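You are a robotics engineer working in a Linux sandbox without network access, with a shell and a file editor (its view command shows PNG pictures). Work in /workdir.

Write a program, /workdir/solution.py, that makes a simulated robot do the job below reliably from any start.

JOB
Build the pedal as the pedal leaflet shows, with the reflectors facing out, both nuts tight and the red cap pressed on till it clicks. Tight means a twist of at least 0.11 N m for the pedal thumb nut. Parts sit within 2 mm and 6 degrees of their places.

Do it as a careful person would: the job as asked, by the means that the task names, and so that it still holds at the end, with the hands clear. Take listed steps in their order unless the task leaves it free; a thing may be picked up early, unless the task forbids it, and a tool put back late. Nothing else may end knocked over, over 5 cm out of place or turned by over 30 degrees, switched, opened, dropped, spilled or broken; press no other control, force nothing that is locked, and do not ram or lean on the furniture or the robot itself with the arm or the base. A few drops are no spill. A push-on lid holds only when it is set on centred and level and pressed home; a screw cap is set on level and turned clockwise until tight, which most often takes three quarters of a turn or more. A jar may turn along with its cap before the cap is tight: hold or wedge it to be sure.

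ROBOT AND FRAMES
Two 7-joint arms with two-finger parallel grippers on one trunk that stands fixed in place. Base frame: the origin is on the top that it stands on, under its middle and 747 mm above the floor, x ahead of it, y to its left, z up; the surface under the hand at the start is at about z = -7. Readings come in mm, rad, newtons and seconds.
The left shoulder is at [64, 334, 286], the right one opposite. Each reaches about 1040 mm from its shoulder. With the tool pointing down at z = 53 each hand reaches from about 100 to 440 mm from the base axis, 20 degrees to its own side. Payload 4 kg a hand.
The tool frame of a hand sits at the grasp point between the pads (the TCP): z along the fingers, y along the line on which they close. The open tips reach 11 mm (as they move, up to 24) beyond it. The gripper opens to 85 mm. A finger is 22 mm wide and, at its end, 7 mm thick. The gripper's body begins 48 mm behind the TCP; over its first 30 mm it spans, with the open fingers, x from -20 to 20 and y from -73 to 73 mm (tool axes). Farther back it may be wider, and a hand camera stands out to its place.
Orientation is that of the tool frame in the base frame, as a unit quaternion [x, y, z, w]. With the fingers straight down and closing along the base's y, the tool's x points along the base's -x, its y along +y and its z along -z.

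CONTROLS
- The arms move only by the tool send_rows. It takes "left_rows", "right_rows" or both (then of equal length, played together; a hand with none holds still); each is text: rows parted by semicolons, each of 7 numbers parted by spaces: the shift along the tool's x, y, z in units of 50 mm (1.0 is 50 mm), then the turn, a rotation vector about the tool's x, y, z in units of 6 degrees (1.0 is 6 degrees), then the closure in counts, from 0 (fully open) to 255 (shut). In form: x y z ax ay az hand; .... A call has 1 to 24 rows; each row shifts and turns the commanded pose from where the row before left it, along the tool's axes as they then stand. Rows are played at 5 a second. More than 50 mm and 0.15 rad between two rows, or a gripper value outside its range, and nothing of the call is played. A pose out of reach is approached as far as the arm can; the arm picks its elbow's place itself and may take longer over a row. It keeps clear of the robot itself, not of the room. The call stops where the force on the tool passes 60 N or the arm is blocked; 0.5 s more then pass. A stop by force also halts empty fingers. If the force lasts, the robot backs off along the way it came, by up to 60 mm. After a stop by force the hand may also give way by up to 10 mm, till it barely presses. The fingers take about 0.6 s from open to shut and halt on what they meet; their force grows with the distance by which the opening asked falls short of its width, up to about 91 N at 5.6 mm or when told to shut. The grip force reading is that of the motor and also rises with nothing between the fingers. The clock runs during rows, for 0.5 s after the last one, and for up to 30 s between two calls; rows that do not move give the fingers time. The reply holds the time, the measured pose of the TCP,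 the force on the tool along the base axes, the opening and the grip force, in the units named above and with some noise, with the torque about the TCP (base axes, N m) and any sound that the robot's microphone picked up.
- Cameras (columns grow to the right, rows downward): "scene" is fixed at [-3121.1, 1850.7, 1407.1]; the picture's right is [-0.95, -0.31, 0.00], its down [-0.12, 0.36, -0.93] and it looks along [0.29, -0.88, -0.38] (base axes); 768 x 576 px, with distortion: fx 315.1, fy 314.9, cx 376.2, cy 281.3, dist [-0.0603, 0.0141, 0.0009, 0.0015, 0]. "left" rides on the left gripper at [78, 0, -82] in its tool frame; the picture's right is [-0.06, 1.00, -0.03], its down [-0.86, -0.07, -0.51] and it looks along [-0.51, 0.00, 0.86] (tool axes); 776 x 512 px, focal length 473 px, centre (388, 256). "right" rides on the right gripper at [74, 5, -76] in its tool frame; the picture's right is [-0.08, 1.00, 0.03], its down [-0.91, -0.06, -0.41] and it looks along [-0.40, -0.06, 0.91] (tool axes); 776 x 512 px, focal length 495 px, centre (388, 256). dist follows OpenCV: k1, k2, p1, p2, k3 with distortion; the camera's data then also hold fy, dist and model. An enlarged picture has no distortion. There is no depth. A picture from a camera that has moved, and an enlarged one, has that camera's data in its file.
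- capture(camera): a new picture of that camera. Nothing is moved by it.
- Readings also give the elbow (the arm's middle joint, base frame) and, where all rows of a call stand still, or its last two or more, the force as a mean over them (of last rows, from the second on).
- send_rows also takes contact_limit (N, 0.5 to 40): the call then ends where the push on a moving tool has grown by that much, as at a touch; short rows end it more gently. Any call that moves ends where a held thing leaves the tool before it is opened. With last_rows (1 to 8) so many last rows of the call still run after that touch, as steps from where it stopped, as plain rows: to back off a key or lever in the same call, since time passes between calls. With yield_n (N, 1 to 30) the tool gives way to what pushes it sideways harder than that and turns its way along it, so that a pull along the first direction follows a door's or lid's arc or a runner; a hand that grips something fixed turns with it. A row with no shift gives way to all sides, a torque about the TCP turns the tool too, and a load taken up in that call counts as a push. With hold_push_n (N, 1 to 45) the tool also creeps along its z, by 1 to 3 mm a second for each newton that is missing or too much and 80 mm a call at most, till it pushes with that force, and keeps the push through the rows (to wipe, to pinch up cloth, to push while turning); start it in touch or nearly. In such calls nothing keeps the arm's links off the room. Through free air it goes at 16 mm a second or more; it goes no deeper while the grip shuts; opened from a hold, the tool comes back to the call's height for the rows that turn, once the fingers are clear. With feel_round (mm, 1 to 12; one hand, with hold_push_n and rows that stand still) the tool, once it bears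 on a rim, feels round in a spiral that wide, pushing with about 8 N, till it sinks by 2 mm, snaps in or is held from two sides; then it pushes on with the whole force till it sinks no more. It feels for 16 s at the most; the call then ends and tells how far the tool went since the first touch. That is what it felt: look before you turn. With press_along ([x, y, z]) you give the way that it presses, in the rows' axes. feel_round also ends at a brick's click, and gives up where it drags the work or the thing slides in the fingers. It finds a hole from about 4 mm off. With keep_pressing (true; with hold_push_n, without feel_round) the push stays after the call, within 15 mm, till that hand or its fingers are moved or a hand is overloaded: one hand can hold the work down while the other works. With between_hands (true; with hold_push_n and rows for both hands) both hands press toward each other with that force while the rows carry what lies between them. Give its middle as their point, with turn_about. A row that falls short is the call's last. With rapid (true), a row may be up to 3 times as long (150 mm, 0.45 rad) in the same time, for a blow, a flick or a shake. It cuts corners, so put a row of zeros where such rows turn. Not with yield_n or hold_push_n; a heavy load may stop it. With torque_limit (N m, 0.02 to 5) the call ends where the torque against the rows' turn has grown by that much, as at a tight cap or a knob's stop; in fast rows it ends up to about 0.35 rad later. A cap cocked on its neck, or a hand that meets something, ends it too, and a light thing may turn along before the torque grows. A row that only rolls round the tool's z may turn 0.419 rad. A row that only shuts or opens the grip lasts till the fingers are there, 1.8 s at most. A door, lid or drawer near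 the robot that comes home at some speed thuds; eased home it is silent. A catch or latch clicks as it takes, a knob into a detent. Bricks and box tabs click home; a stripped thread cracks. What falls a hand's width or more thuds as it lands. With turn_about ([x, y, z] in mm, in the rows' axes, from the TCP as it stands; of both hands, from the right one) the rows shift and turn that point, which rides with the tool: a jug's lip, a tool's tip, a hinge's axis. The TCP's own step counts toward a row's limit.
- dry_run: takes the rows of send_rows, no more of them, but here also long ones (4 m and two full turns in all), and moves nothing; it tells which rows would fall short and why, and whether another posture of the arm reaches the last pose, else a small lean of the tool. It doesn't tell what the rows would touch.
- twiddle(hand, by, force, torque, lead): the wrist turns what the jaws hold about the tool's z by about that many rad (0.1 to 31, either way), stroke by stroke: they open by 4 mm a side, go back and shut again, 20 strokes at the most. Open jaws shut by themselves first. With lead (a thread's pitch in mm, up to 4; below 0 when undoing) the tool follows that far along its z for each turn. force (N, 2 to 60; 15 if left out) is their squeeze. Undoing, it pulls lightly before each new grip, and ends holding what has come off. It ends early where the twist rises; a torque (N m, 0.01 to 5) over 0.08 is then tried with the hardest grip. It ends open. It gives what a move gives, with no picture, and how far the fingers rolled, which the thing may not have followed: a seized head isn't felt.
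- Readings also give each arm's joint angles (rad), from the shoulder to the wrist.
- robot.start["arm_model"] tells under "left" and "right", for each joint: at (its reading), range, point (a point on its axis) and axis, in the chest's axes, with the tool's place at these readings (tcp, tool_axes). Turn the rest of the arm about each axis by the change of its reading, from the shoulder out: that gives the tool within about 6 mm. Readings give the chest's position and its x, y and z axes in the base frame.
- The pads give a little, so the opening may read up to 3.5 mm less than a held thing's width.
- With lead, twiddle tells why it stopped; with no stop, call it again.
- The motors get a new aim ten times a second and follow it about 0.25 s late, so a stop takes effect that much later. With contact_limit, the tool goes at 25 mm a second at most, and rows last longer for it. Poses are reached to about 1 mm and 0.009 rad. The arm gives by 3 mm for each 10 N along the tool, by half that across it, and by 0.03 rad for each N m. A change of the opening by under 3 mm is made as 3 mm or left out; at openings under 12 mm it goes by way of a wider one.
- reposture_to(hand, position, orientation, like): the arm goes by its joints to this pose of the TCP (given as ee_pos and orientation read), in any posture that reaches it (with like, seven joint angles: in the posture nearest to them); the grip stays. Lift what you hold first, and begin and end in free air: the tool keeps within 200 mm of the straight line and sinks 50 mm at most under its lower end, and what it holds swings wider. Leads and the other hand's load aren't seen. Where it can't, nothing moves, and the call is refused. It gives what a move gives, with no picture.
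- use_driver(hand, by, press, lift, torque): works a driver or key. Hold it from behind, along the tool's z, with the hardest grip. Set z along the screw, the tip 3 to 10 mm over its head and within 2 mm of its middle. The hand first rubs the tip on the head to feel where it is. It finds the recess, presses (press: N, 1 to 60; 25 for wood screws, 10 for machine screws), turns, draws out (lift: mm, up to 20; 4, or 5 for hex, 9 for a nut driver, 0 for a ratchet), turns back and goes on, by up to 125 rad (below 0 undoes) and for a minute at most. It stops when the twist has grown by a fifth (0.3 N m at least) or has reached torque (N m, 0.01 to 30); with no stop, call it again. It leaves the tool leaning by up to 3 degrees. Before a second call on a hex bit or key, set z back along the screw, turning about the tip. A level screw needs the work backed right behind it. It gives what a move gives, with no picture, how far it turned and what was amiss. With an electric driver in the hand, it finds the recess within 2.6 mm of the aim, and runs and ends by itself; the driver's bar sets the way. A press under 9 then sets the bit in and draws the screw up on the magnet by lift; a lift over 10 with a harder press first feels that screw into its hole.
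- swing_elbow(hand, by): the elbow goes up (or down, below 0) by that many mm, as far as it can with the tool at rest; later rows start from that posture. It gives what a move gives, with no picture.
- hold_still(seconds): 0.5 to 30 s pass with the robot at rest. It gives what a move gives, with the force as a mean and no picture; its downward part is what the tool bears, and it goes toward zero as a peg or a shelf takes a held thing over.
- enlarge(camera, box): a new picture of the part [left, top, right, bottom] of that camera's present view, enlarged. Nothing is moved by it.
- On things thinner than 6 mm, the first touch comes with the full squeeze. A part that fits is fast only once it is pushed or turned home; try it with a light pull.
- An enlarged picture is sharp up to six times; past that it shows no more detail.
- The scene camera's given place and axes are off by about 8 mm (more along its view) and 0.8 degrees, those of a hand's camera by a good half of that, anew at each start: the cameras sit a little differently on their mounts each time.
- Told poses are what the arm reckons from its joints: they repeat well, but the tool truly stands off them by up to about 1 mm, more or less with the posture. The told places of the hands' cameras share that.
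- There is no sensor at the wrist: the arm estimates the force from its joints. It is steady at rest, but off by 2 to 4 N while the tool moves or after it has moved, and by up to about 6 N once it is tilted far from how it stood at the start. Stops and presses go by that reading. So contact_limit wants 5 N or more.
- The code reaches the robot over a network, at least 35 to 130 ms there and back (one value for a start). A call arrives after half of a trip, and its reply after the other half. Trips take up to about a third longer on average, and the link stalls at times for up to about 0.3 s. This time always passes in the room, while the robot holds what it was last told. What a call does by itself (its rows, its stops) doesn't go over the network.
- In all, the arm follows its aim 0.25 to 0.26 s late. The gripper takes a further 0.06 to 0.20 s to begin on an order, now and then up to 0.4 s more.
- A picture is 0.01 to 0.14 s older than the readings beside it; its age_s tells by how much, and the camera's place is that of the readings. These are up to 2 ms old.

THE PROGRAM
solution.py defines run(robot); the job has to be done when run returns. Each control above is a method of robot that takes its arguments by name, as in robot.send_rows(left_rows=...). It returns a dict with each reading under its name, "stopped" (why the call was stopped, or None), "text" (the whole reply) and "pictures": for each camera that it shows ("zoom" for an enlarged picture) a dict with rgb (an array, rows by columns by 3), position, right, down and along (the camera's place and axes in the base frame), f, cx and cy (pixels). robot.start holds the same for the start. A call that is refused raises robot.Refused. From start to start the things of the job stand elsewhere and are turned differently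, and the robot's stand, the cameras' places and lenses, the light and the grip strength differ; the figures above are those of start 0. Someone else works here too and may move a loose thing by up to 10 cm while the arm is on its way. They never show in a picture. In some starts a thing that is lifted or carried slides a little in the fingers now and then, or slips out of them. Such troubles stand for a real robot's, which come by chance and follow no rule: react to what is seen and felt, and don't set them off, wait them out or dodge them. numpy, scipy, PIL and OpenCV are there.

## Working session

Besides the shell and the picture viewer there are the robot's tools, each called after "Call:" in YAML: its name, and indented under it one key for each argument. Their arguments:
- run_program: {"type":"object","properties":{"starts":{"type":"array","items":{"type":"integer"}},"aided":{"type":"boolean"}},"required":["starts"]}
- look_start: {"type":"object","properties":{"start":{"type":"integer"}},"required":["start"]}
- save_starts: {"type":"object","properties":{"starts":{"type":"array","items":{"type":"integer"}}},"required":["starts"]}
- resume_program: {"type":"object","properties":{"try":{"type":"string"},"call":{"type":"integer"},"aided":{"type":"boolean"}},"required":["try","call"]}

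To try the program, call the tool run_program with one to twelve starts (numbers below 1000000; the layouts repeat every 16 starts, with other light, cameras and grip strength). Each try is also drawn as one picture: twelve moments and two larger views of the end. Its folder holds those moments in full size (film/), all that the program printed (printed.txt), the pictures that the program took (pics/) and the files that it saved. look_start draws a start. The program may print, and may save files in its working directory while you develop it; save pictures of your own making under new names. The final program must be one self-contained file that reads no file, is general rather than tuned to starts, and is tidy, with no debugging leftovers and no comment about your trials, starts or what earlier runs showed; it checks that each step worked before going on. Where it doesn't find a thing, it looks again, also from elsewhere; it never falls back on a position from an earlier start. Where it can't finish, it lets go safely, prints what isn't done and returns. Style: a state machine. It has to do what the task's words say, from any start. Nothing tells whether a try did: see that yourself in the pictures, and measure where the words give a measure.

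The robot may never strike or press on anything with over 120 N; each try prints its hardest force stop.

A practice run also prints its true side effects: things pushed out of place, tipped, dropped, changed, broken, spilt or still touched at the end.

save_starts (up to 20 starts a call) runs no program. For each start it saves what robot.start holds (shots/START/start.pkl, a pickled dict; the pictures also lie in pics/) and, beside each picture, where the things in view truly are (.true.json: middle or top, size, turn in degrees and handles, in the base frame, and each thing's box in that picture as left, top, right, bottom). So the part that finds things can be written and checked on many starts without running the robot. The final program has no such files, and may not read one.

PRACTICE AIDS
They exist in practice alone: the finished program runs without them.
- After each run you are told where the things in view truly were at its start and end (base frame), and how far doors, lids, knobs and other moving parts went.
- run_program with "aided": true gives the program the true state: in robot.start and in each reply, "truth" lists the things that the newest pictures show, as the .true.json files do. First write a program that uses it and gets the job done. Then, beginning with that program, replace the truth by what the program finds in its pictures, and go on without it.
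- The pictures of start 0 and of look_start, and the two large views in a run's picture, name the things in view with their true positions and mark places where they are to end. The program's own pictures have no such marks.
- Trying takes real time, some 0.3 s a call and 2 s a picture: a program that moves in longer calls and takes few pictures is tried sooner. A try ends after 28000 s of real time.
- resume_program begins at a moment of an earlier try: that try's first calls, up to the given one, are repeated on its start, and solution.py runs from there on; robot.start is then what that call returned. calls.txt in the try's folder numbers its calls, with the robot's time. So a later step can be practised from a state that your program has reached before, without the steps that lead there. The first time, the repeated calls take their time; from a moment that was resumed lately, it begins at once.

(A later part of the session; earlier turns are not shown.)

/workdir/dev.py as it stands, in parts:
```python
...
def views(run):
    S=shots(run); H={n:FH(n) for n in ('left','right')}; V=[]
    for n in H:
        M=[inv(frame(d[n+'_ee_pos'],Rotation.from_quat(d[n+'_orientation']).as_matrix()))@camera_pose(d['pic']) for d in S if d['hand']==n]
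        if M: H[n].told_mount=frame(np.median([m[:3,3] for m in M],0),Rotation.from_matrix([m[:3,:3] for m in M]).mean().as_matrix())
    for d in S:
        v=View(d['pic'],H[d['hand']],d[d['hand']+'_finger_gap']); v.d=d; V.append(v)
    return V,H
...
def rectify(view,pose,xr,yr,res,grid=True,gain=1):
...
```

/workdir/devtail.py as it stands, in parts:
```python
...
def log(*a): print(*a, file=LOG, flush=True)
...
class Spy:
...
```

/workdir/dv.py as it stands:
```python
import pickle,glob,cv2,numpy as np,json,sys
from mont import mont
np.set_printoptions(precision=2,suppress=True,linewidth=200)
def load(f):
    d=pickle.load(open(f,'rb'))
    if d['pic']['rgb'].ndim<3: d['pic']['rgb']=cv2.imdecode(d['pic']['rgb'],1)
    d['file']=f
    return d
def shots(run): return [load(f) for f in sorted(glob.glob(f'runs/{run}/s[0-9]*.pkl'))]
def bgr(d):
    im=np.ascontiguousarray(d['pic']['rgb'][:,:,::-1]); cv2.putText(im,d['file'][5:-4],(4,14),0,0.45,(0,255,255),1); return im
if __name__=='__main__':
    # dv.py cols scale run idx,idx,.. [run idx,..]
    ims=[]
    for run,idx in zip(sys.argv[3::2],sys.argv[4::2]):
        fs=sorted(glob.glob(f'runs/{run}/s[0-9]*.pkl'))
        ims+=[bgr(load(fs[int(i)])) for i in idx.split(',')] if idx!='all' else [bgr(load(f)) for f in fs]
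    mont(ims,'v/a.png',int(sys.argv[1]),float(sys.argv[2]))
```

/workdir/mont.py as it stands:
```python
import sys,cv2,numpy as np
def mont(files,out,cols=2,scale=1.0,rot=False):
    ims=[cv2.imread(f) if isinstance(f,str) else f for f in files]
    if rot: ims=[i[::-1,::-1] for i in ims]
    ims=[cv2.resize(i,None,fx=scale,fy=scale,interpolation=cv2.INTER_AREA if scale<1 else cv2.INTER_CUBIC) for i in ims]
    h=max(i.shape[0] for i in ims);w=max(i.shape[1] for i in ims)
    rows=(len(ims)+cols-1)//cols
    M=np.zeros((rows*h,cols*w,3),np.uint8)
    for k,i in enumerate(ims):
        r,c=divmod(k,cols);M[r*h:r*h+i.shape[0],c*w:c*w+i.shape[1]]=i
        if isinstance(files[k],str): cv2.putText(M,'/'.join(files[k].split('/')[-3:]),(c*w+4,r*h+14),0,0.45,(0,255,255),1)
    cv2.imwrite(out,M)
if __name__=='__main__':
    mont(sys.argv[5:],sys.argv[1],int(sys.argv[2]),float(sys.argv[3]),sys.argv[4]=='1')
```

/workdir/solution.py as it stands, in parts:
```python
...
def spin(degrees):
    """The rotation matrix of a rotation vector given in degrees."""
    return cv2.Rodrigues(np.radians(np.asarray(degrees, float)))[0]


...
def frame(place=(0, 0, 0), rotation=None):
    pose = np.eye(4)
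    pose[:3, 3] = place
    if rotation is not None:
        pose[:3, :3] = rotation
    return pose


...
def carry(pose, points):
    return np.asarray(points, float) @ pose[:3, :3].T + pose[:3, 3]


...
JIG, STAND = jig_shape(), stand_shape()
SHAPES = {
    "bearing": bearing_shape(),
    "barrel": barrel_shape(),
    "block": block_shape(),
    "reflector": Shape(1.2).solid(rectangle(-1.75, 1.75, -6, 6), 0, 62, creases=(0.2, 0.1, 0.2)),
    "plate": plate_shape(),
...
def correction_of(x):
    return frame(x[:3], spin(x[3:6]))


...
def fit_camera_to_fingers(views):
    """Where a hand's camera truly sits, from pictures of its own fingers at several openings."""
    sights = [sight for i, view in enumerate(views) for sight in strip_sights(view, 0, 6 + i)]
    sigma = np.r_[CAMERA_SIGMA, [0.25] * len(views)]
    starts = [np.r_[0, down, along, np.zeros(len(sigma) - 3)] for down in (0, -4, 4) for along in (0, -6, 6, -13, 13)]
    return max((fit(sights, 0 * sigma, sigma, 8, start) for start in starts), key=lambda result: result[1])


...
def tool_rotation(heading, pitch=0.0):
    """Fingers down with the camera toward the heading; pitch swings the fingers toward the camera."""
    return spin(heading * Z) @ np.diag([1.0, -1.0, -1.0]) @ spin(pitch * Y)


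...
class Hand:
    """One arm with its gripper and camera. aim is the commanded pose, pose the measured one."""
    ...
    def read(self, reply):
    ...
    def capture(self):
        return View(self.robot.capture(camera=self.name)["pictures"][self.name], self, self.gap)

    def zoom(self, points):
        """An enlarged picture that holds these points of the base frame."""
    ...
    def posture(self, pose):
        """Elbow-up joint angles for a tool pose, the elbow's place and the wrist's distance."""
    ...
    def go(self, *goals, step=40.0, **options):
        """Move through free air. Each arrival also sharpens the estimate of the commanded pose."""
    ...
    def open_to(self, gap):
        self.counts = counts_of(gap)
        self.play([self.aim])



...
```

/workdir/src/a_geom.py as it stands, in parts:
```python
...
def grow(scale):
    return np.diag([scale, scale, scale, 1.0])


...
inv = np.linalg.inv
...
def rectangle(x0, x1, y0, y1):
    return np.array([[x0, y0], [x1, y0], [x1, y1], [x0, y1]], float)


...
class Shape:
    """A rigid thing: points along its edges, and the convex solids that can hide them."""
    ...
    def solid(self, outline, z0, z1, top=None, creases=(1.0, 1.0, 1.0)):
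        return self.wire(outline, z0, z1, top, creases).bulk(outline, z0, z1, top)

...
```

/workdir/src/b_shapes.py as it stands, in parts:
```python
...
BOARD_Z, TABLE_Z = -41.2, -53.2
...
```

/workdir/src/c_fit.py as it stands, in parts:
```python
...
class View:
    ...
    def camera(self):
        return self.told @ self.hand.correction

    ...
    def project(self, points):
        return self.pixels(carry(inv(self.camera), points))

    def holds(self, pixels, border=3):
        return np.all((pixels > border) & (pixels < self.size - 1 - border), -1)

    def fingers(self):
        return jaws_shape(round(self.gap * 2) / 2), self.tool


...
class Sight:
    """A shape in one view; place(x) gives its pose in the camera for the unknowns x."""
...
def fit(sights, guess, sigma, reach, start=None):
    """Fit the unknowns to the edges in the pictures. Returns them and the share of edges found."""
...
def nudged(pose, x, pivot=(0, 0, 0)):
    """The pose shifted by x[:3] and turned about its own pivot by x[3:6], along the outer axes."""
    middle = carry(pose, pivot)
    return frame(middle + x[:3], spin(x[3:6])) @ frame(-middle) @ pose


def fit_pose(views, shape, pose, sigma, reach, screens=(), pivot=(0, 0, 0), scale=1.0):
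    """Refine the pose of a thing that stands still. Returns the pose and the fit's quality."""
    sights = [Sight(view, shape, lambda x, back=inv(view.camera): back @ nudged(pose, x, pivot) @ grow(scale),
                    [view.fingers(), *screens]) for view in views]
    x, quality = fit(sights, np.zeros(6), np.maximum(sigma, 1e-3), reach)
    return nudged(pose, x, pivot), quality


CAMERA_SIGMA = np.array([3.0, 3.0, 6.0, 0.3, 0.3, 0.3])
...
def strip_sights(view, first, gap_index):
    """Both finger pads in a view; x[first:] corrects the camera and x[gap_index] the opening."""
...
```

```bash
cd /workdir && cat runs/012_start3/log.txt | cut -c1-420
```

```text
   truth [([216.0, -46.0, 128.0], 97.0, 0), ([213.0, -18.0, 69.0], -84.0, 0)]
BY 31 0.2
[215.7, -45.8, 146.5] [0.0, 0.0, -0.7] [-0.13, -0.02, 0.1] 28.3 267.8 None | ['fingers rolled: 16.057', 'strokes: 6'] [0.412, 0.852, -1.311, 1.855, 0.901, 1.196, 2.936]
   truth [([216.0, -46.0, 126.0], -104.0, 0), ([214.0, -18.0, 69.0], -84.0, 0)]
BY 31 0.2
[214.3, -52.1, 145.9] [-0.2, -0.4, -0.4] [0.13, 0.0, -0.04] 48.4 340.0 None | ['fingers rolled: 13.858', 'strokes: 6'] [0.426, 0.857, -1.299, 1.836, 0.89, 1.194, 2.955]
   truth [([216.0, -46.0, 125.0], -174.0, 0), ([213.0, -18.0, 69.0], -84.0, 0)]
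BY -1 0.11
[219.4, -51.2, 145.8] [-0.9, 0.8, -1.0] [-0.26, 0.06, 0.06] 26.4 346.2 None | ['fingers rolled: -0.995', 'strokes: 1'] [0.489, 0.703, -1.066, 1.841, 0.709, 1.035, 2.133]
   truth [([216.0, -46.0, 125.0], -116.0, 0), ([213.0, -18.0, 69.0], -84.0, 0)]
BY 2 0.2
[216.0, -45.9, 145.5] [-0.3, -0.6, -1.1] [-0.02, 0.05, -0.1] 27.1 360.5 None | ['fingers rolled: 2.007', 'strokes: 2'] [0.417, 0.838, -1.286, 1.852, 0.878, 1.178, 2.908]
   truth [([216.0, -46.0, 124.0], 129.0, 0), ([213.0, -18.0, 69.0], -84.0, 0)]
BY -1 0.15
[216.0, -45.7, 145.6] [-0.4, -0.9, -1.3] [-0.01, -0.06, -0.06] 28.3 367.0 None | ['fingers rolled: -0.995', 'strokes: 1'] [0.492, 0.684, -1.052, 1.859, 0.691, 1.021, 2.084]
   truth [([216.0, -46.0, 125.0], -174.0, 0), ([213.0, -18.0, 69.0], -84.0, 0)]
BY 2 0.2
[216.0, -45.7, 145.4] [-0.4, 1.1, -0.7] [-0.23, 0.0, -0.04] 28.1 381.3 None | ['fingers rolled: 2.007', 'strokes: 2'] [0.419, 0.829, -1.274, 1.852, 0.869, 1.168, 2.862]
   truth [([216.0, -46.0, 124.0], 72.0, 0), ([213.0, -18.0, 69.0], -84.0, 0)]
BY -1 0.25
[215.9, -45.6, 145.5] [-1.0, -0.5, -0.7] [-0.07, -0.06, -0.03] 28.1 387.8 None | ['fingers rolled: -0.995', 'strokes: 1'] [0.499, 0.677, -1.038, 1.859, 0.681, 1.014, 2.042]
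   truth [([216.0, -46.0, 124.0], 129.0, 0), ([213.0, -18.0, 69.0], -84.0, 0)]
BY 3 0.3
[215.1, -46.9, 145.1] [-0.8, 0.0, -1.2] [-0.1, -0.07, 0.02] 28.3 404.8 None | ['fingers rolled: 3.002', 'strokes: 2'] [0.428, 0.815, -1.253, 1.854, 0.857, 1.15, 2.78]
   truth [([216.0, -46.0, 124.0], -43.0, 0), ([213.0, -18.0, 69.0], -84.0, 0)]
BY 3 0.45
[215.7, -46.2, 145.0] [-1.0, -1.6, 0.7] [-0.1, -0.01, -0.04] 28.1 429.6 None | ['fingers rolled: 3.002', 'strokes: 3'] [0.548, 0.646, -0.962, 1.852, 0.634, 0.997, 1.805]
   truth [([216.0, -46.0, 124.0], 145.0, 0), ([213.0, -18.0, 69.0], -84.0, 0)]
BY 3 0.6
[215.9, -45.7, 144.8] [-0.4, 0.6, -1.3] [-0.1, 0.07, 0.04] 28.3 441.5 the twist at the wrist rose to the torque asked for | ['fingers rolled: 0.035', 'strokes: 2', 'stopped: the twist at the wrist rose to the torque asked for'] [0.52, 0.665, -1.007, 1.859, 0.668, 1.007, 1.937]
   truth [([216.0, -46.0, 124.0], 146.0, 0), ([213.0, -18.0, 69.0], -84.0, 0)]
BY 3 0.8
[216.0, -46.0, 144.7] [-1.3, -0.4, -0.3] [-0.32, 0.04, 0.0] 28.3 455.5 the twist at the wrist rose to the torque asked for | ['fingers rolled: 0.681', 'strokes: 2', 'stopped: the twist at the wrist rose to the torque asked for'] [0.553, 0.623, -0.927, 1.864, 0.602, 0.962, 1.681]
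   truth [([216.0, -46.0, 124.0], 146.0, 0), ([213.0, -18.0, 69.0], -84.0, 0)]
BY 3 1.1
[216.0, -46.4, 144.3] [-1.0, -0.2, -1.1] [-0.12, 0.01, 0.11] 26.4 475.1 None | ['fingers rolled: 3.002', 'strokes: 3'] [0.456, 0.749, -1.152, 1.855, 0.778, 1.08, 2.403]
   truth [([216.0, -46.0, 124.0], 143.0, 0), ([213.0, -18.0, 69.0], -84.0, 0)]
BY 3 1.5
[215.6, -46.0, 144.7] [-0.4, 0.9, -0.9] [-0.16, 0.05, 0.05] 27.1 502.2 None | ['fingers rolled: 3.002', 'strokes: 3'] [0.48, 0.716, -1.101, 1.857, 0.742, 1.054, 2.246]
   truth [([216.0, -46.0, 124.0], 143.0, 0), ([214.0, -18.0, 69.0], -85.0, 0)]
```

```bash
cd /workdir; cat > exp2.py <<'EOF'
def run(robot):
    robot=Spy(robot); L,Rr=Hand(robot,'left'),Hand(robot,'right'); h=L
    T=lambda p,psi,pit=0: frame(p,tool_rotation(psi,pit))
    Rr.go(T([150,-660,330],-75)); h.go(T([260,200,300],0))
    vs=[]
    for g in (20,50,85): h.open_to(g); vs.append(h.capture())
    x,q=fit_camera_to_fingers(vs); h.correction=correction_of(x); log('cal',x,q)
    F=lambda x,y,z,a: frame([x,y,z],spin([0,0,a]))
    for P in (F(253,174,9,97),F(253,282,9,86)):
        for psi in (90,-90):
            R=tool_rotation(psi,-25)
            h.go(T([*P[:2,3],220],psi),frame(P[:3,3]+[0,0,45]-R[:,2]*70,R)); h.zoom(carry(P,SHAPES['reflector'].points)); h.go(T([*P[:2,3],220],psi))
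    # photograph the other hand
    h.go(T([260,170,300],-90,50)); 
    for psi in (0,90):
        Rr.go(T([280,-120,230],psi)); h.capture()
    Rr.go(T([150,-660,330],-75))
    J=frame([213,-18,50],spin([0,0,-84.2]))
    for h in (L,Rr):
        if h is Rr:
            L.go(T([150,660,330],75)); h.go(T([260,-200,300],0))
            for g in (20,50,85): h.open_to(g); h.capture()
        for y in (150,-150): h.go(T([230,-18+y*h.side,310],0)); h.zoom(carry(J,np.r_[JIG.points,STAND.points[:100]]))
        for psi in (-84,6,96): h.go(T([213,-18,190],psi)); h.zoom(carry(J,np.r_[JIG.points,STAND.points[:100]])); log(h.joints)
        h.go(T([213,-18,300],0))
EOF
cat src/*.py devtail.py exp2.py > solution.py
```

```text
(no output)
```

Call:
run_program:
  starts: [3]
  aided: true

```text
start 3: the program crashed; ended at 26 s after 14 calls; force stops 0; side effects: none; picture: runs/013_start3/film.png
truly, at the start (base frame, mm): rubber tread block middle [292.0, -152.0, 41.0], turned -177.0 degrees; pedal end plate middle [352.0, -229.0, 23.0], turned 112.0 degrees; pedal thumb nut middle [308.0, -234.0, 16.0], turned 97.0 degrees; cassette leaflet middle [556.0, 249.0, 123.0], turned -84.0 degrees; pedal leaflet middle [546.0, -244.0, 123.0], turned -77.0 degrees; pedal board middle [268.0, -12.0, 11.0], turned -84.0 degrees; pedal spindle in its jig middle [213.0, -18.0, 69.0], turned -84.0 degrees
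truly, at the end (base frame, mm): pedal bearing middle [210.0, -178.0, 20.0], turned 91.0 degrees; pedal bearing middle [217.0, -248.0, 20.0], turned -73.0 degrees; pedal barrel middle [207.0, -317.0, 41.0], turned 6.0 degrees; rubber tread block middle [218.0, 182.0, 41.0], turned -139.0 degrees; pedal reflector middle [253.0, 282.0, 40.0], turned 86.0 degrees; pedal reflector middle [253.0, 174.0, 40.0], turned 97.0 degrees; pedal end plate middle [352.0, -229.0, 23.0], turned 112.0 degrees; pedal thumb nut middle [137.0, 86.0, 4.0], turned 119.0 degrees; pedal spindle in its jig middle [213.0, -18.0, 69.0], turned -84.0 degrees; pedal board middle [268.0, -12.0, 11.0], turned -84.0 degrees; cassette leaflet middle [556.0, 249.0, 123.0], turned -84.0 degrees; hub in its jig middle [354.0, -3.0, -158.0], turned -84.0 degrees; cassette board middle [400.0, 1.0, -224.0], turned -84.0 degrees
Traceback (most recent call last):
  File "solution.py", line 683, in run
    h.go(T([*P[:2,3],220],psi),frame(P[:3,3]+[0,0,45]-R[:,2]*70,R)); h.zoom(carry(P,SHAPES['reflector'].points)); h.go(T([*P[:2,3],220],psi))
    ~~~~^^^^^^^^^^^^^^^^^^^^^^^^^^^^^^^^^^^^^^^^^^^^^^^^^^^^^^^^^^^
  File "solution.py", line 632, in go
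    raise Trouble(f"the {self.name} arm fell short of its aim")
<run_path>.Trouble: the left arm fell short of its aim
```

```bash
cd /workdir; cat runs/013_start3/log.txt; python3 dv.py 3 0.8 013_start3 3,4,7,5,6,8
```

```text
cal [-4.73  0.23  2.51 -0.07 -0.31 -0.13  0.18 -0.06 -0.28] 0.9180993069389486Traceback (most recent call last):
  File "/workdir/dv.py", line 17, in <module>
    ims+=[bgr(load(fs[int(i)])) for i in idx.split(',')] if idx!='all' else [bgr(load(f)) for f in fs]
                   ~~^^^^^^^^
IndexError: list index out of range
```

View /workdir/v/a.png

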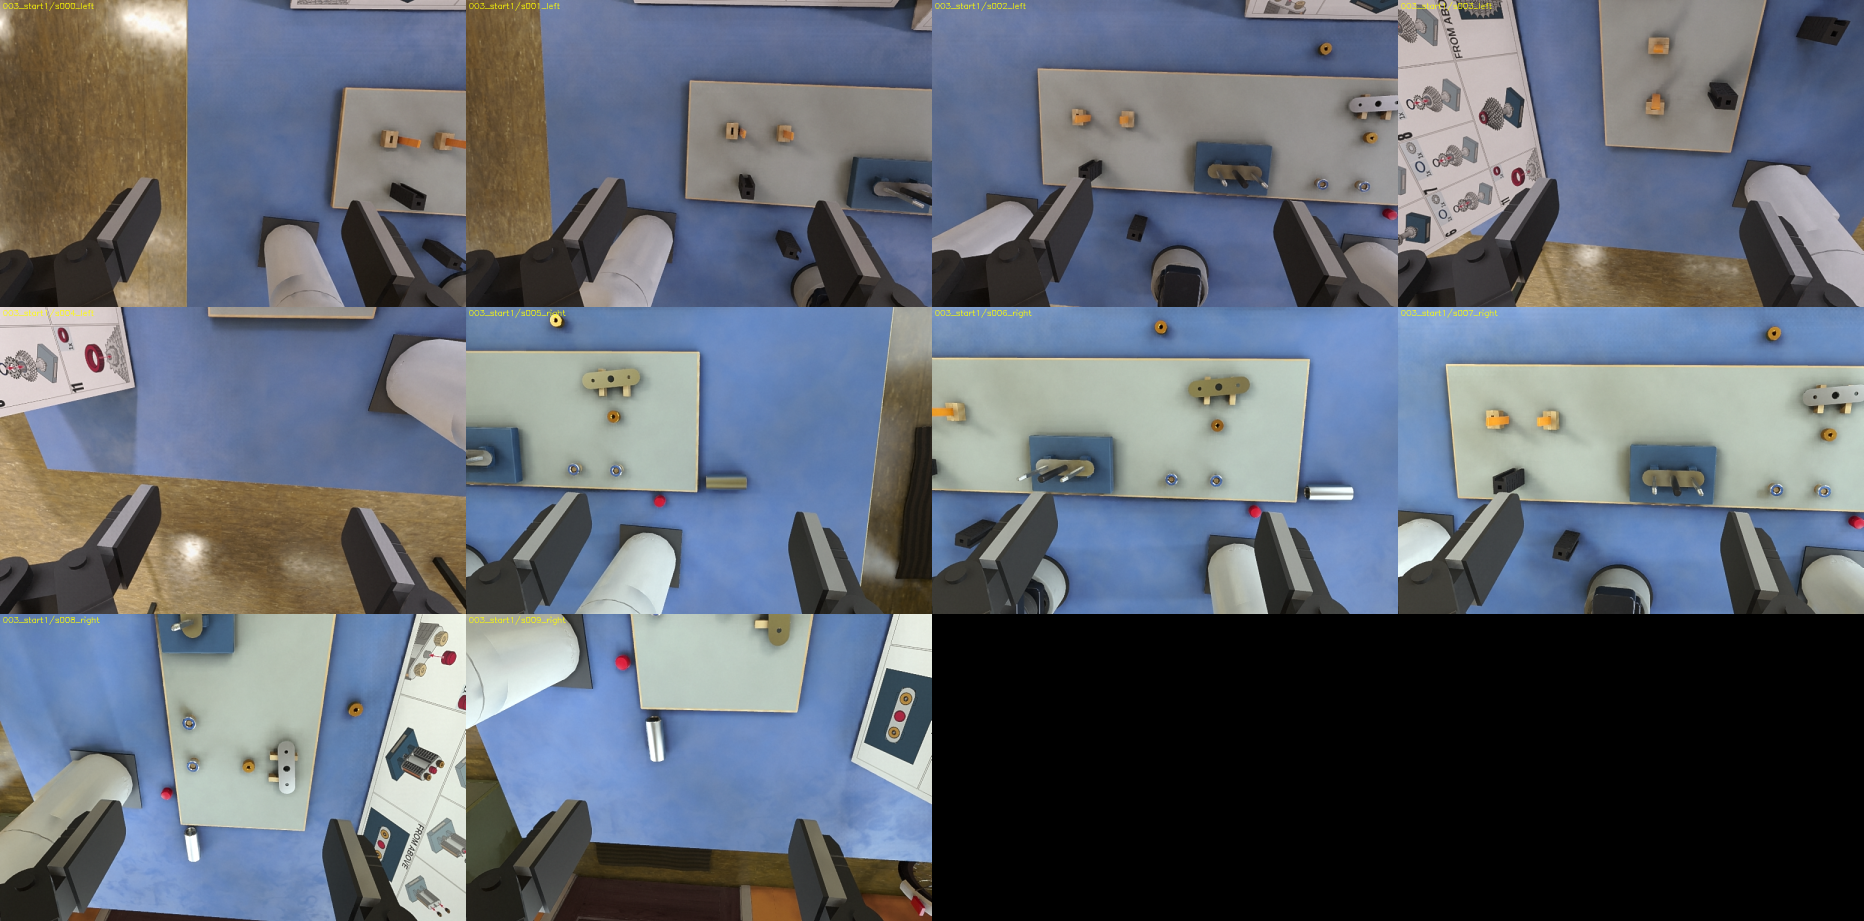

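```bash
cd /workdir && python3 - <<'EOF'
s=open('exp2.py').read()
s=s.replace("""            h.go(T([*P[:2,3],220],psi),frame(P[:3,3]+[0,0,45]-R[:,2]*70,R))""","""            d=70
            while h.posture(frame(P[:3,3]+[0,0,45]-R[:,2]*d,R))[2]<262: d+=10
            h.go(T([*P[:2,3],220],psi),frame(P[:3,3]+[0,0,45]-R[:,2]*d,R))""")
open('exp2.py','w').write(s)
EOF
cat src/*.py devtail.py exp2.py > solution.py
```

```text
(no output)
```

Call:
run_program:
  starts: [3]
  aided: true

```text
start 3: the program ran to its end; ended at 119 s after 61 calls; force stops 0; side effects: none; picture: runs/014_start3/film.png
truly, at the start (base frame, mm): rubber tread block middle [292.0, -152.0, 41.0], turned -177.0 degrees; pedal end plate middle [352.0, -229.0, 23.0], turned 112.0 degrees; pedal thumb nut middle [308.0, -234.0, 16.0], turned 97.0 degrees; cassette leaflet middle [556.0, 249.0, 123.0], turned -84.0 degrees; pedal leaflet middle [546.0, -244.0, 123.0], turned -77.0 degrees; pedal board middle [268.0, -12.0, 11.0], turned -84.0 degrees; pedal spindle in its jig middle [213.0, -18.0, 69.0], turned -84.0 degrees
truly, at the end (base frame, mm): pedal bearing middle [210.0, -178.0, 20.0], turned 91.0 degrees; pedal bearing middle [217.0, -248.0, 20.0], turned -73.0 degrees; pedal barrel middle [207.0, -317.0, 41.0], turned 6.0 degrees; rubber tread block middle [218.0, 182.0, 41.0], turned -139.0 degrees; rubber tread block middle [292.0, -152.0, 41.0], turned -177.0 degrees; pedal reflector middle [253.0, 174.0, 40.0], turned 97.0 degrees; pedal end plate middle [352.0, -229.0, 23.0], turned 112.0 degrees; pedal thumb nut middle [137.0, 86.0, 4.0], turned 119.0 degrees; pedal thumb nut middle [308.0, -234.0, 16.0], turned 97.0 degrees; dust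 cap middle [260.0, -306.0, 16.0], turned -45.0 degrees; pedal spindle in its jig middle [213.0, -18.0, 69.0], turned -84.0 degrees; pedal board middle [268.0, -12.0, 11.0], turned -84.0 degrees
```

```bash
cd /workdir; cat runs/014_start3/log.txt; python3 dv.py 3 0.8 014_start3 3,4,7,5,6,8
```

```text
cal [-4.73  0.22  2.49 -0.07 -0.31 -0.14  0.18 -0.08 -0.27] 0.917841937608633
[-1.21 -0.57 -1.91  1.88 -0.6   1.14  0.99]
[-1.13 -0.74 -1.66  1.88 -0.78  1.28 -0.39]
[-1.13 -0.73 -1.68  1.88 -0.76  1.27 -1.99]
[ 2.13  0.72  1.62  2.03 -0.76  1.26 -1.68]
[ 2.01  0.41  1.2   2.03 -0.46  1.01 -0.47]
[ 1.72  0.28  0.75  2.02 -0.24  0.93  0.83]
```

View /workdir/v/a.png

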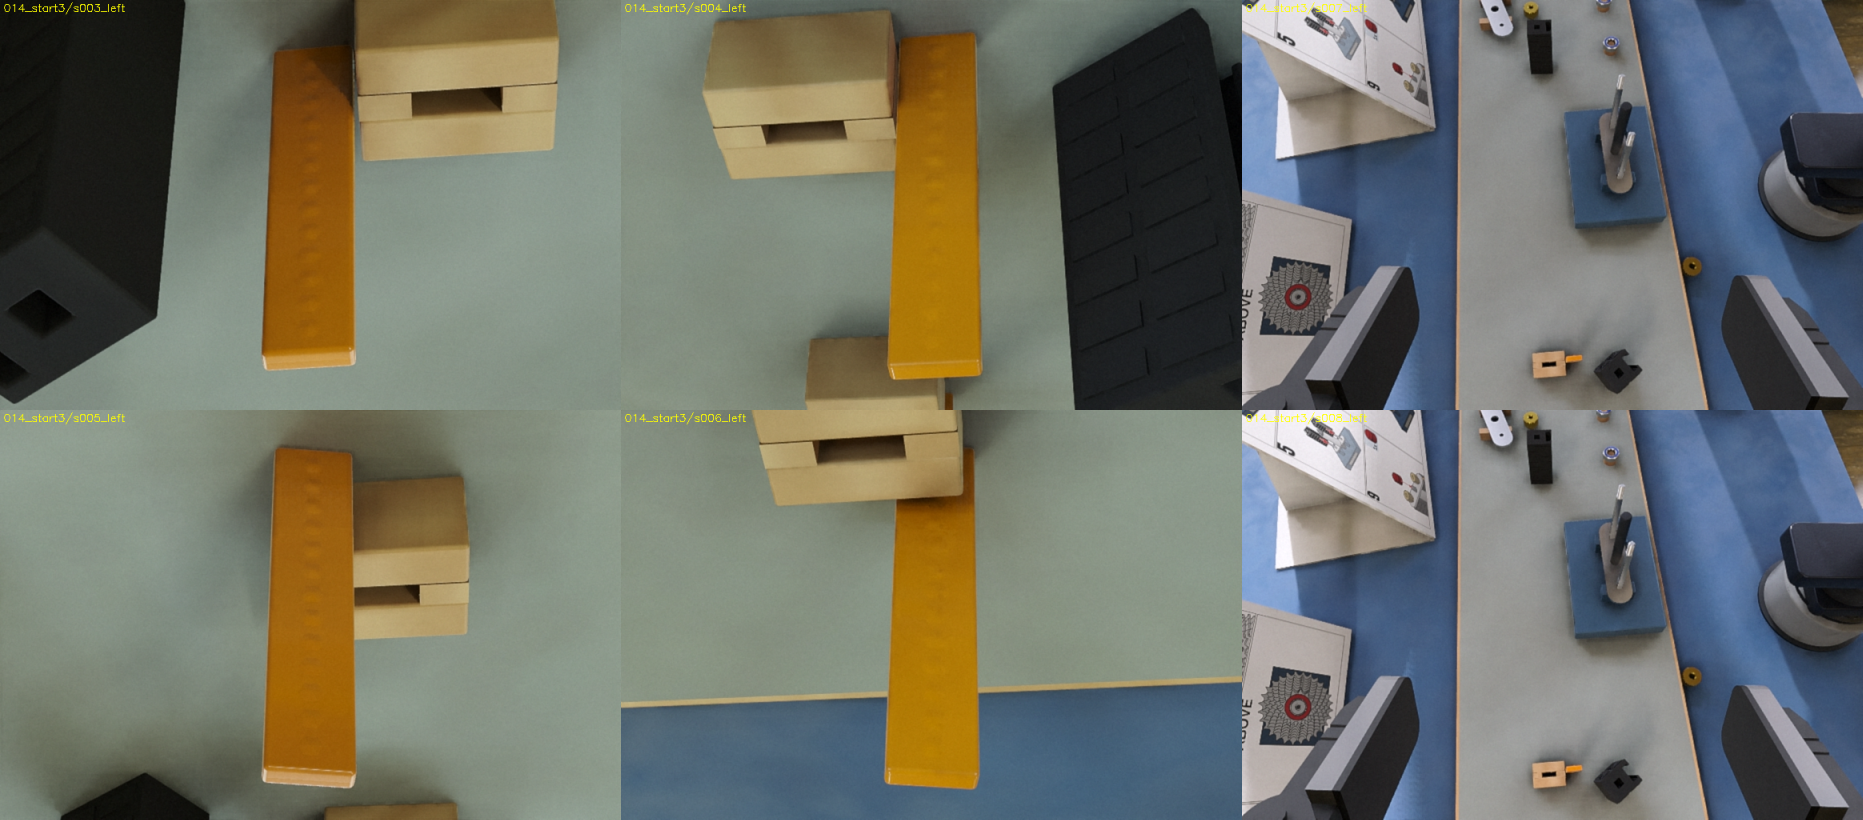

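```bash
cd /workdir && python3 - <<'EOF'
import pickle
d=pickle.load(open('shots/3/start.pkl','rb'))
print(d['arm_model']['left']['range'])
EOF
cat > t1.py <<'EOF'
exec(open('dev.py').read())
V,H=views('014_start3')
J0=frame([213,-18,50],spin([0,0,-84.2]))
FOOT=Shape(5.0).solid(rectangle(-64.7, 64.7, -44.7, 44.7), BOARD_Z, -21.6, creases=(0, 0, 0.4))
for name,fi,far,near in (('left',[0,1,2],[9,10],[11,12,13]),('right',[14,15,16],[17,18],[19,20,21])):
    h=H[name]; F=[V[i] for i in fi]
    x0,q=fit_camera_to_fingers(F); print(name,'fingers',x0,q)
    for label,idx,tilt in (('none',[],0),('far',far,.01),('near2',near[::2],.01),('near3',near,.01),('all',far+near,.01),('alltilt',far+near,.3)):
        def place(x,v): return inv(v.told@correction_of(x))@nudged(J0,x[9:15])@grow(x[15])
        S=[s for i,v in enumerate(F) for s in strip_sights(v,0,6+i)]
        h.correction=correction_of(x0)
        S+=[Sight(V[i],sh,functools.partial(place,v=V[i]),[V[i].fingers()]+([(JIG,J0)] if sh is FOOT else [])) for i in idx for sh in (JIG,FOOT)]
        g=np.r_[np.zeros(15),.99]; st=g.copy(); st[:9]=x0
        sig=np.r_[CAMERA_SIGMA,[.25]*3,2,2,2,tilt,tilt,1,.02]
        x,q=fit(S,g,sig,2,st); x,q=fit(S,g,sig,.5,x)
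        h.correction=correction_of(x); J=nudged(J0,x[9:15])
        print(label,x[:6],'J',J[:3,3],x[12:15],'s %.4f q %.2f'%(x[15],q))
        out=[]
        for i in far+near:
            P,q=fit_pose([V[i]],JIG,J,[1,1,1,0,0,.5],1.5,scale=x[15] if idx else .995); out.append('%s %.2f'%(P[:3,3]-J[:3,3],q))
        print('     ',*out)
EOF
python3 t1.py; python3 dv.py 5 0.48 014_start3 9,10,11,12,13,17,18,19,20,21
```

```text
[[-3.05433, 3.05433], [-2.19911, 2.19911], [-3.05433, 3.05433], [0.03491, 2.53073], [-3.05433, 3.05433], [-2.04204, 2.04204], [-3.05433, 3.05433]]
left fingers [-4.57  0.63  2.4  -0.13 -0.38 -0.22  0.18 -0.08 -0.28] 0.917886340709278
none [nan nan nan nan nan nan] J [nan nan nan] [nan nan nan] s nan q 0.00
      [nan nan nan] 0.00 [nan nan nan] 0.00 [nan nan nan] 0.00 [nan nan nan] 0.00 [nan nan nan] 0.00
far [-4.41  0.36  2.37 -0.29 -0.46 -0.17] J [212.44 -18.09  48.9 ] [-0.   -0.    0.08] s 0.9948 q 0.72
      [0.28 0.49 0.85] 0.68 [ 0.21 -0.34  0.66] 0.68 [0.89 1.33 0.01] 0.71 [0.27 0.57 0.41] 0.71 [ 1.09 -0.33  0.25] 0.68
near2 [-4.47  0.49  2.37 -0.21 -0.44 -0.2 ] J [213.44 -17.65  50.78] [-0.   -0.    0.08] s 0.9875 q 0.81
      [0.33 1.11 1.31] 0.67 [ 0.02 -1.8   0.97] 0.66 [-0.03  0.19 -0.24] 0.72 [0.   0.21 0.19] 0.71 [ 0.01 -0.03  0.07] 0.68
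near3 [-4.47  0.47  2.37 -0.22 -0.43 -0.2 ] J [213.41 -17.53  50.95] [-0.   -0.    0.08] s 0.9867 q 0.77
      [0.38 1.05 1.4 ] 0.67 [-0.03 -1.91  0.76] 0.63 [-0.02  0.05 -0.28] 0.72 [0.06 0.08 0.15] 0.71 [ 0.06 -0.13  0.03] 0.68
all [-4.22  0.57  1.93 -0.1  -0.53 -0.1 ] J [213.41 -17.57  49.63] [-0.   -0.01 -0.02] s 0.9945 q 0.66
      [0.21 0.36 0.79] 0.65 [ 0.57 -0.92  0.54] 0.65 [ 0.02  0.13 -0.09] 0.70 [0.07 0.15 0.28] 0.69 [ 0.04 -0.12  0.15] 0.70
alltilt [-4.22  0.6   2.   -0.1  -0.52 -0.09] J [213.44 -17.59  49.69] [-0.05 -0.12 -0.05] s 0.9940 q 0.67
      [0.2  0.32 0.71] 0.67 [ 0.59 -0.94  0.38] 0.67 [ 0.03  0.15 -0.23] 0.73 [0.02 0.12 0.11] 0.70 [ 0.04 -0.06  0.25] 0.72
right fingers [-4.72  1.92  0.27 -0.49  0.04 -0.4   0.15 -0.03 -0.28] 0.9445089635122171
none [nan nan nan nan nan nan] J [nan nan nan] [nan nan nan] s nan q 0.00
      [nan nan nan] 0.00 [nan nan nan] 0.00 [nan nan nan] 0.00 [nan nan nan] 0.00 [nan nan nan] 0.00
far [-4.88  1.66  0.24 -0.63  0.12 -0.42] J [212.72 -17.6   49.51] [-0.   -0.    0.13] s 0.9951 q 0.76
      [ 0.14 -0.2   0.46] 0.71 [0.16 0.3  0.62] 0.70 [1.   0.22 0.17] 0.72 [ 0.06 -0.15  0.35] 0.73 [ 0.72 -1.21  0.44] 0.72
near2 [-5.17  1.75  0.27 -0.58  0.27 -0.43] J [213.59 -18.19  51.38] [-0.   -0.    0.23] s 0.9877 q 0.83
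      [-0.1  -1.24  0.85] 0.70 [0.25 1.32 1.17] 0.69 [0.   0.11 0.04] 0.74 [-0.13  0.33  0.17] 0.73 [ 0.   -0.02  0.14] 0.71
near3 [-5.15  1.83  0.28 -0.54  0.27 -0.43] J [213.56 -17.98  51.47] [-0.   -0.    0.18] s 0.9877 q 0.78
      [ 0.14 -1.52  0.75] 0.69 [0.47 1.11 1.09] 0.69 [ 0.02 -0.2   0.04] 0.74 [0.02 0.1  0.09] 0.73 [ 0.06 -0.13  0.07] 0.72
all [-5.01  1.66 -0.55 -0.55  0.21 -0.37] J [213.54 -18.02  50.43] [-0.   -0.    0.11] s 0.9943 q 0.69
      [ 0.27 -0.5   0.52] 0.71 [0.21 0.39 0.76] 0.70 [ 0.05 -0.07  0.11] 0.73 [0.   0.15 0.3 ] 0.73 [ 0.07 -0.1   0.32] 0.72
alltilt [-5.    1.68 -0.51 -0.55  0.2  -0.38] J [213.55 -18.05  50.37] [-0.06 -0.07  0.12] s 0.9945 q 0.69
      [ 0.21 -0.39  0.3 ] 0.71 [0.21 0.37 0.75] 0.70 [ 0.08 -0.02 -0.03] 0.74 [-0.04  0.13  0.24] 0.73 [ 0.08 -0.11  0.37] 0.73/workdir/src/c_fit.py:159: RuntimeWarning: invalid value encountered in divide
  slopes.T @ (trust * place) - (x - guess) / sigma)
```

View /workdir/v/a.png

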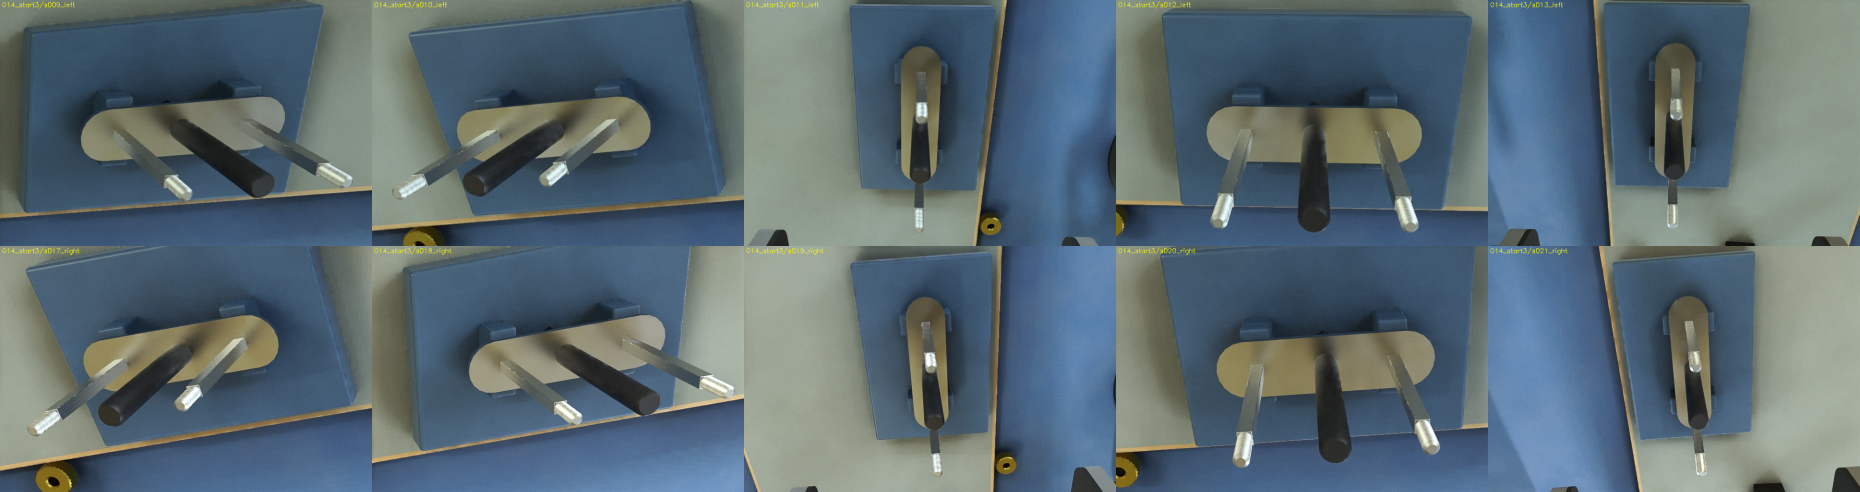

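```bash
cd /workdir && cat > t1.py <<'EOF'
exec(open('dev.py').read())
runs=sorted(glob.glob('runs/00[345]_start*'),key=lambda r:int(r.split('start')[1]))
CAL={}; ims=[]
for r in runs:
    r=r[5:]; V,H=views(r); T=json.load(open(f'runs/{r}/truth.json'))
    if isinstance(T,dict): T=list(T.values())
    jt=[t for t in T if 'spindle' in t['name']][0]; bt=[t for t in T if t['name']=='pedal board'][0]
    s=bt['size'][0]/720; J0=frame([*jt['centre'][:2],jt['foot_top_z'][0]+41.2*s],spin([0,0,jt['yaw']]))
    out=[]
    for n,h in H.items():
        W=[v for v in V if v.hand is h]; x0,q0=fit_camera_to_fingers(W[1:3]); h.correction=correction_of(x0)
        def place(x,v): return inv(v.told@correction_of(x))@nudged(J0,x[8:14])@grow(x[14])
        S=[a for i,v in enumerate(W[1:3]) for a in strip_sights(v,0,6+i)]+[Sight(v,sh,functools.partial(place,v=v),[v.fingers()]) for v in W for sh in (JIG,STAND)]
        g=np.r_[np.zeros(14),s]; st=g.copy(); st[:8]=x0; sig=np.r_[CAMERA_SIGMA,.25,.25,1,1,1,.01,.01,.5,.003]
        x,q=fit(S,g,sig,4,st); x,q=fit(S,g,sig,1.5,x); h.correction=correction_of(x); out.append((x,q,q0))
    x=(out[0][0]+out[1][0])/2; J=nudged(J0,x[8:14]); CAL[r]=({n:h.correction for n,h in H.items()},J,x[14],T)
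    print(r,'s %.3f'%s,*['%s %.3f q%.2f %.2f'%(o[0][8:11],o[0][14],o[1],o[2]) for o in out])
    best=lambda p:min([v for v in V if v.holds(v.project(p),30)],key=lambda v:np.linalg.norm((v.camera[:3,3]-p)[:2]))
    row=[]
    for c,z in (((-240,75),16),((225,115),12),((195,-20),8)):
        P=J@grow(x[14])@frame([0,0,BOARD_Z+z]); row.append(rectify(best(carry(P,[*c,0])),P,(c[0]-70,c[0]+70),(c[1]-30,c[1]+30),2,False))
    ims.append(np.hstack(row))
pickle.dump(CAL,open('CAL.pkl','wb'))
M=np.median(np.array(ims),0).astype(np.uint8); M=cv2.resize(M,None,fx=2,fy=2,interpolation=cv2.INTER_CUBIC)
M[::40,::4]=M[::4,::40]=(0,255,0)
mont(ims,'v/b.png',2); cv2.imwrite('v/a.png',np.vstack([M,cv2.imread('v/b.png')[:720]]))
EOF
time python3 t1.py
```

```text
003_start1 s 0.933 [ 0.01  0.45 -0.31] 0.933 q0.79 0.92 [0.87 0.11 0.18] 0.931 q0.78 0.92
004_start2 s 0.925 [-0.15 -0.29 -0.97] 0.927 q0.65 0.76 [-0.63 -0.14 -0.25] 0.925 q0.76 0.91
004_start3 s 0.996 [ 0.01  0.17 -0.12] 0.996 q0.71 0.85 [ 0.27  0.35 -0.56] 0.996 q0.74 0.85
004_start4 s 0.971 [-0.62 -0.77 -1.29] 0.973 q0.75 0.91 [-1.35 -0.18 -0.88] 0.972 q0.69 0.93
004_start5 s 0.935 [-0.96  0.15 -0.1 ] 0.934 q0.78 0.94 [-0.36  0.13 -0.14] 0.937 q0.68 0.84
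004_start6 s 0.972 [ 0.48 -0.07 -0.79] 0.973 q0.70 0.90 [-0.67  0.08 -0.92] 0.973 q0.71 0.88
004_start7 s 0.942 [-0.1   0.41 -0.43] 0.942 q0.71 0.89 [ 1.13 -0.66  0.12] 0.942 q0.78 0.87
004_start8 s 0.931 [-0.25 -0.18 -0.29] 0.930 q0.74 0.90 [-0.55 -0.07 -0.03] 0.931 q0.71 0.86
005_start9 s 0.954 [-0.32 -0.1  -1.12] 0.954 q0.76 0.86 [-0.26 -0.14 -0.51] 0.954 q0.76 0.88
005_start10 s 0.997 [-1.05 -0.48  0.11] 0.997 q0.66 0.84 [-0.76 -0.41 -0.25] 0.997 q0.75 0.81
005_start11 s 0.946 [-0.99  0.44  0.57] 0.945 q0.57 0.83 [-0.77  0.56 -0.76] 0.946 q0.77 0.96
005_start12 s 0.965 [-0.22 -0.65 -1.15] 0.969 q0.70 0.85 [-0.47 -0.49 -0.54] 0.967 q0.75 0.89
005_start13 s 0.968 [-0.94  0.96  0.6 ] 0.965 q0.78 0.93 [-0.45  0.89 -0.13] 0.972 q0.65 0.83
005_start14 s 0.933 [-0.35  0.6   0.32] 0.931 q0.66 0.89 [-0.09 -0.09 -1.09] 0.934 q0.75 0.88
005_start15 s 0.951 [ 0.46 -0.81  0.56] 0.952 q0.66 0.86 [0.23 0.   0.35] 0.951 q0.74 0.86
003_start16 s 0.990 [ 0.04  0.17 -0.24] 0.989 q0.77 0.91 [-0.35  0.38 -0.46] 0.990 q0.77 0.94
003_start17 s 0.933 [ 0.29  0.12 -0.34] 0.933 q0.81 0.94 [ 0.9  -0.29  0.23] 0.934 q0.70 0.84
005_start32 s 0.990 [ 0.05  0.02 -0.66] 0.991 q0.70 0.91 [-1.04 -0.03 -0.84] 0.990 q0.68 0.89
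005_start33 s 0.933 [-0.16 -0.09  0.7 ] 0.932 q0.67 0.84 [-0.12  0.   -0.31] 0.933 q0.78 0.90
real	0m43.352s
user	1m16.313s
sys	0m0.299s
```

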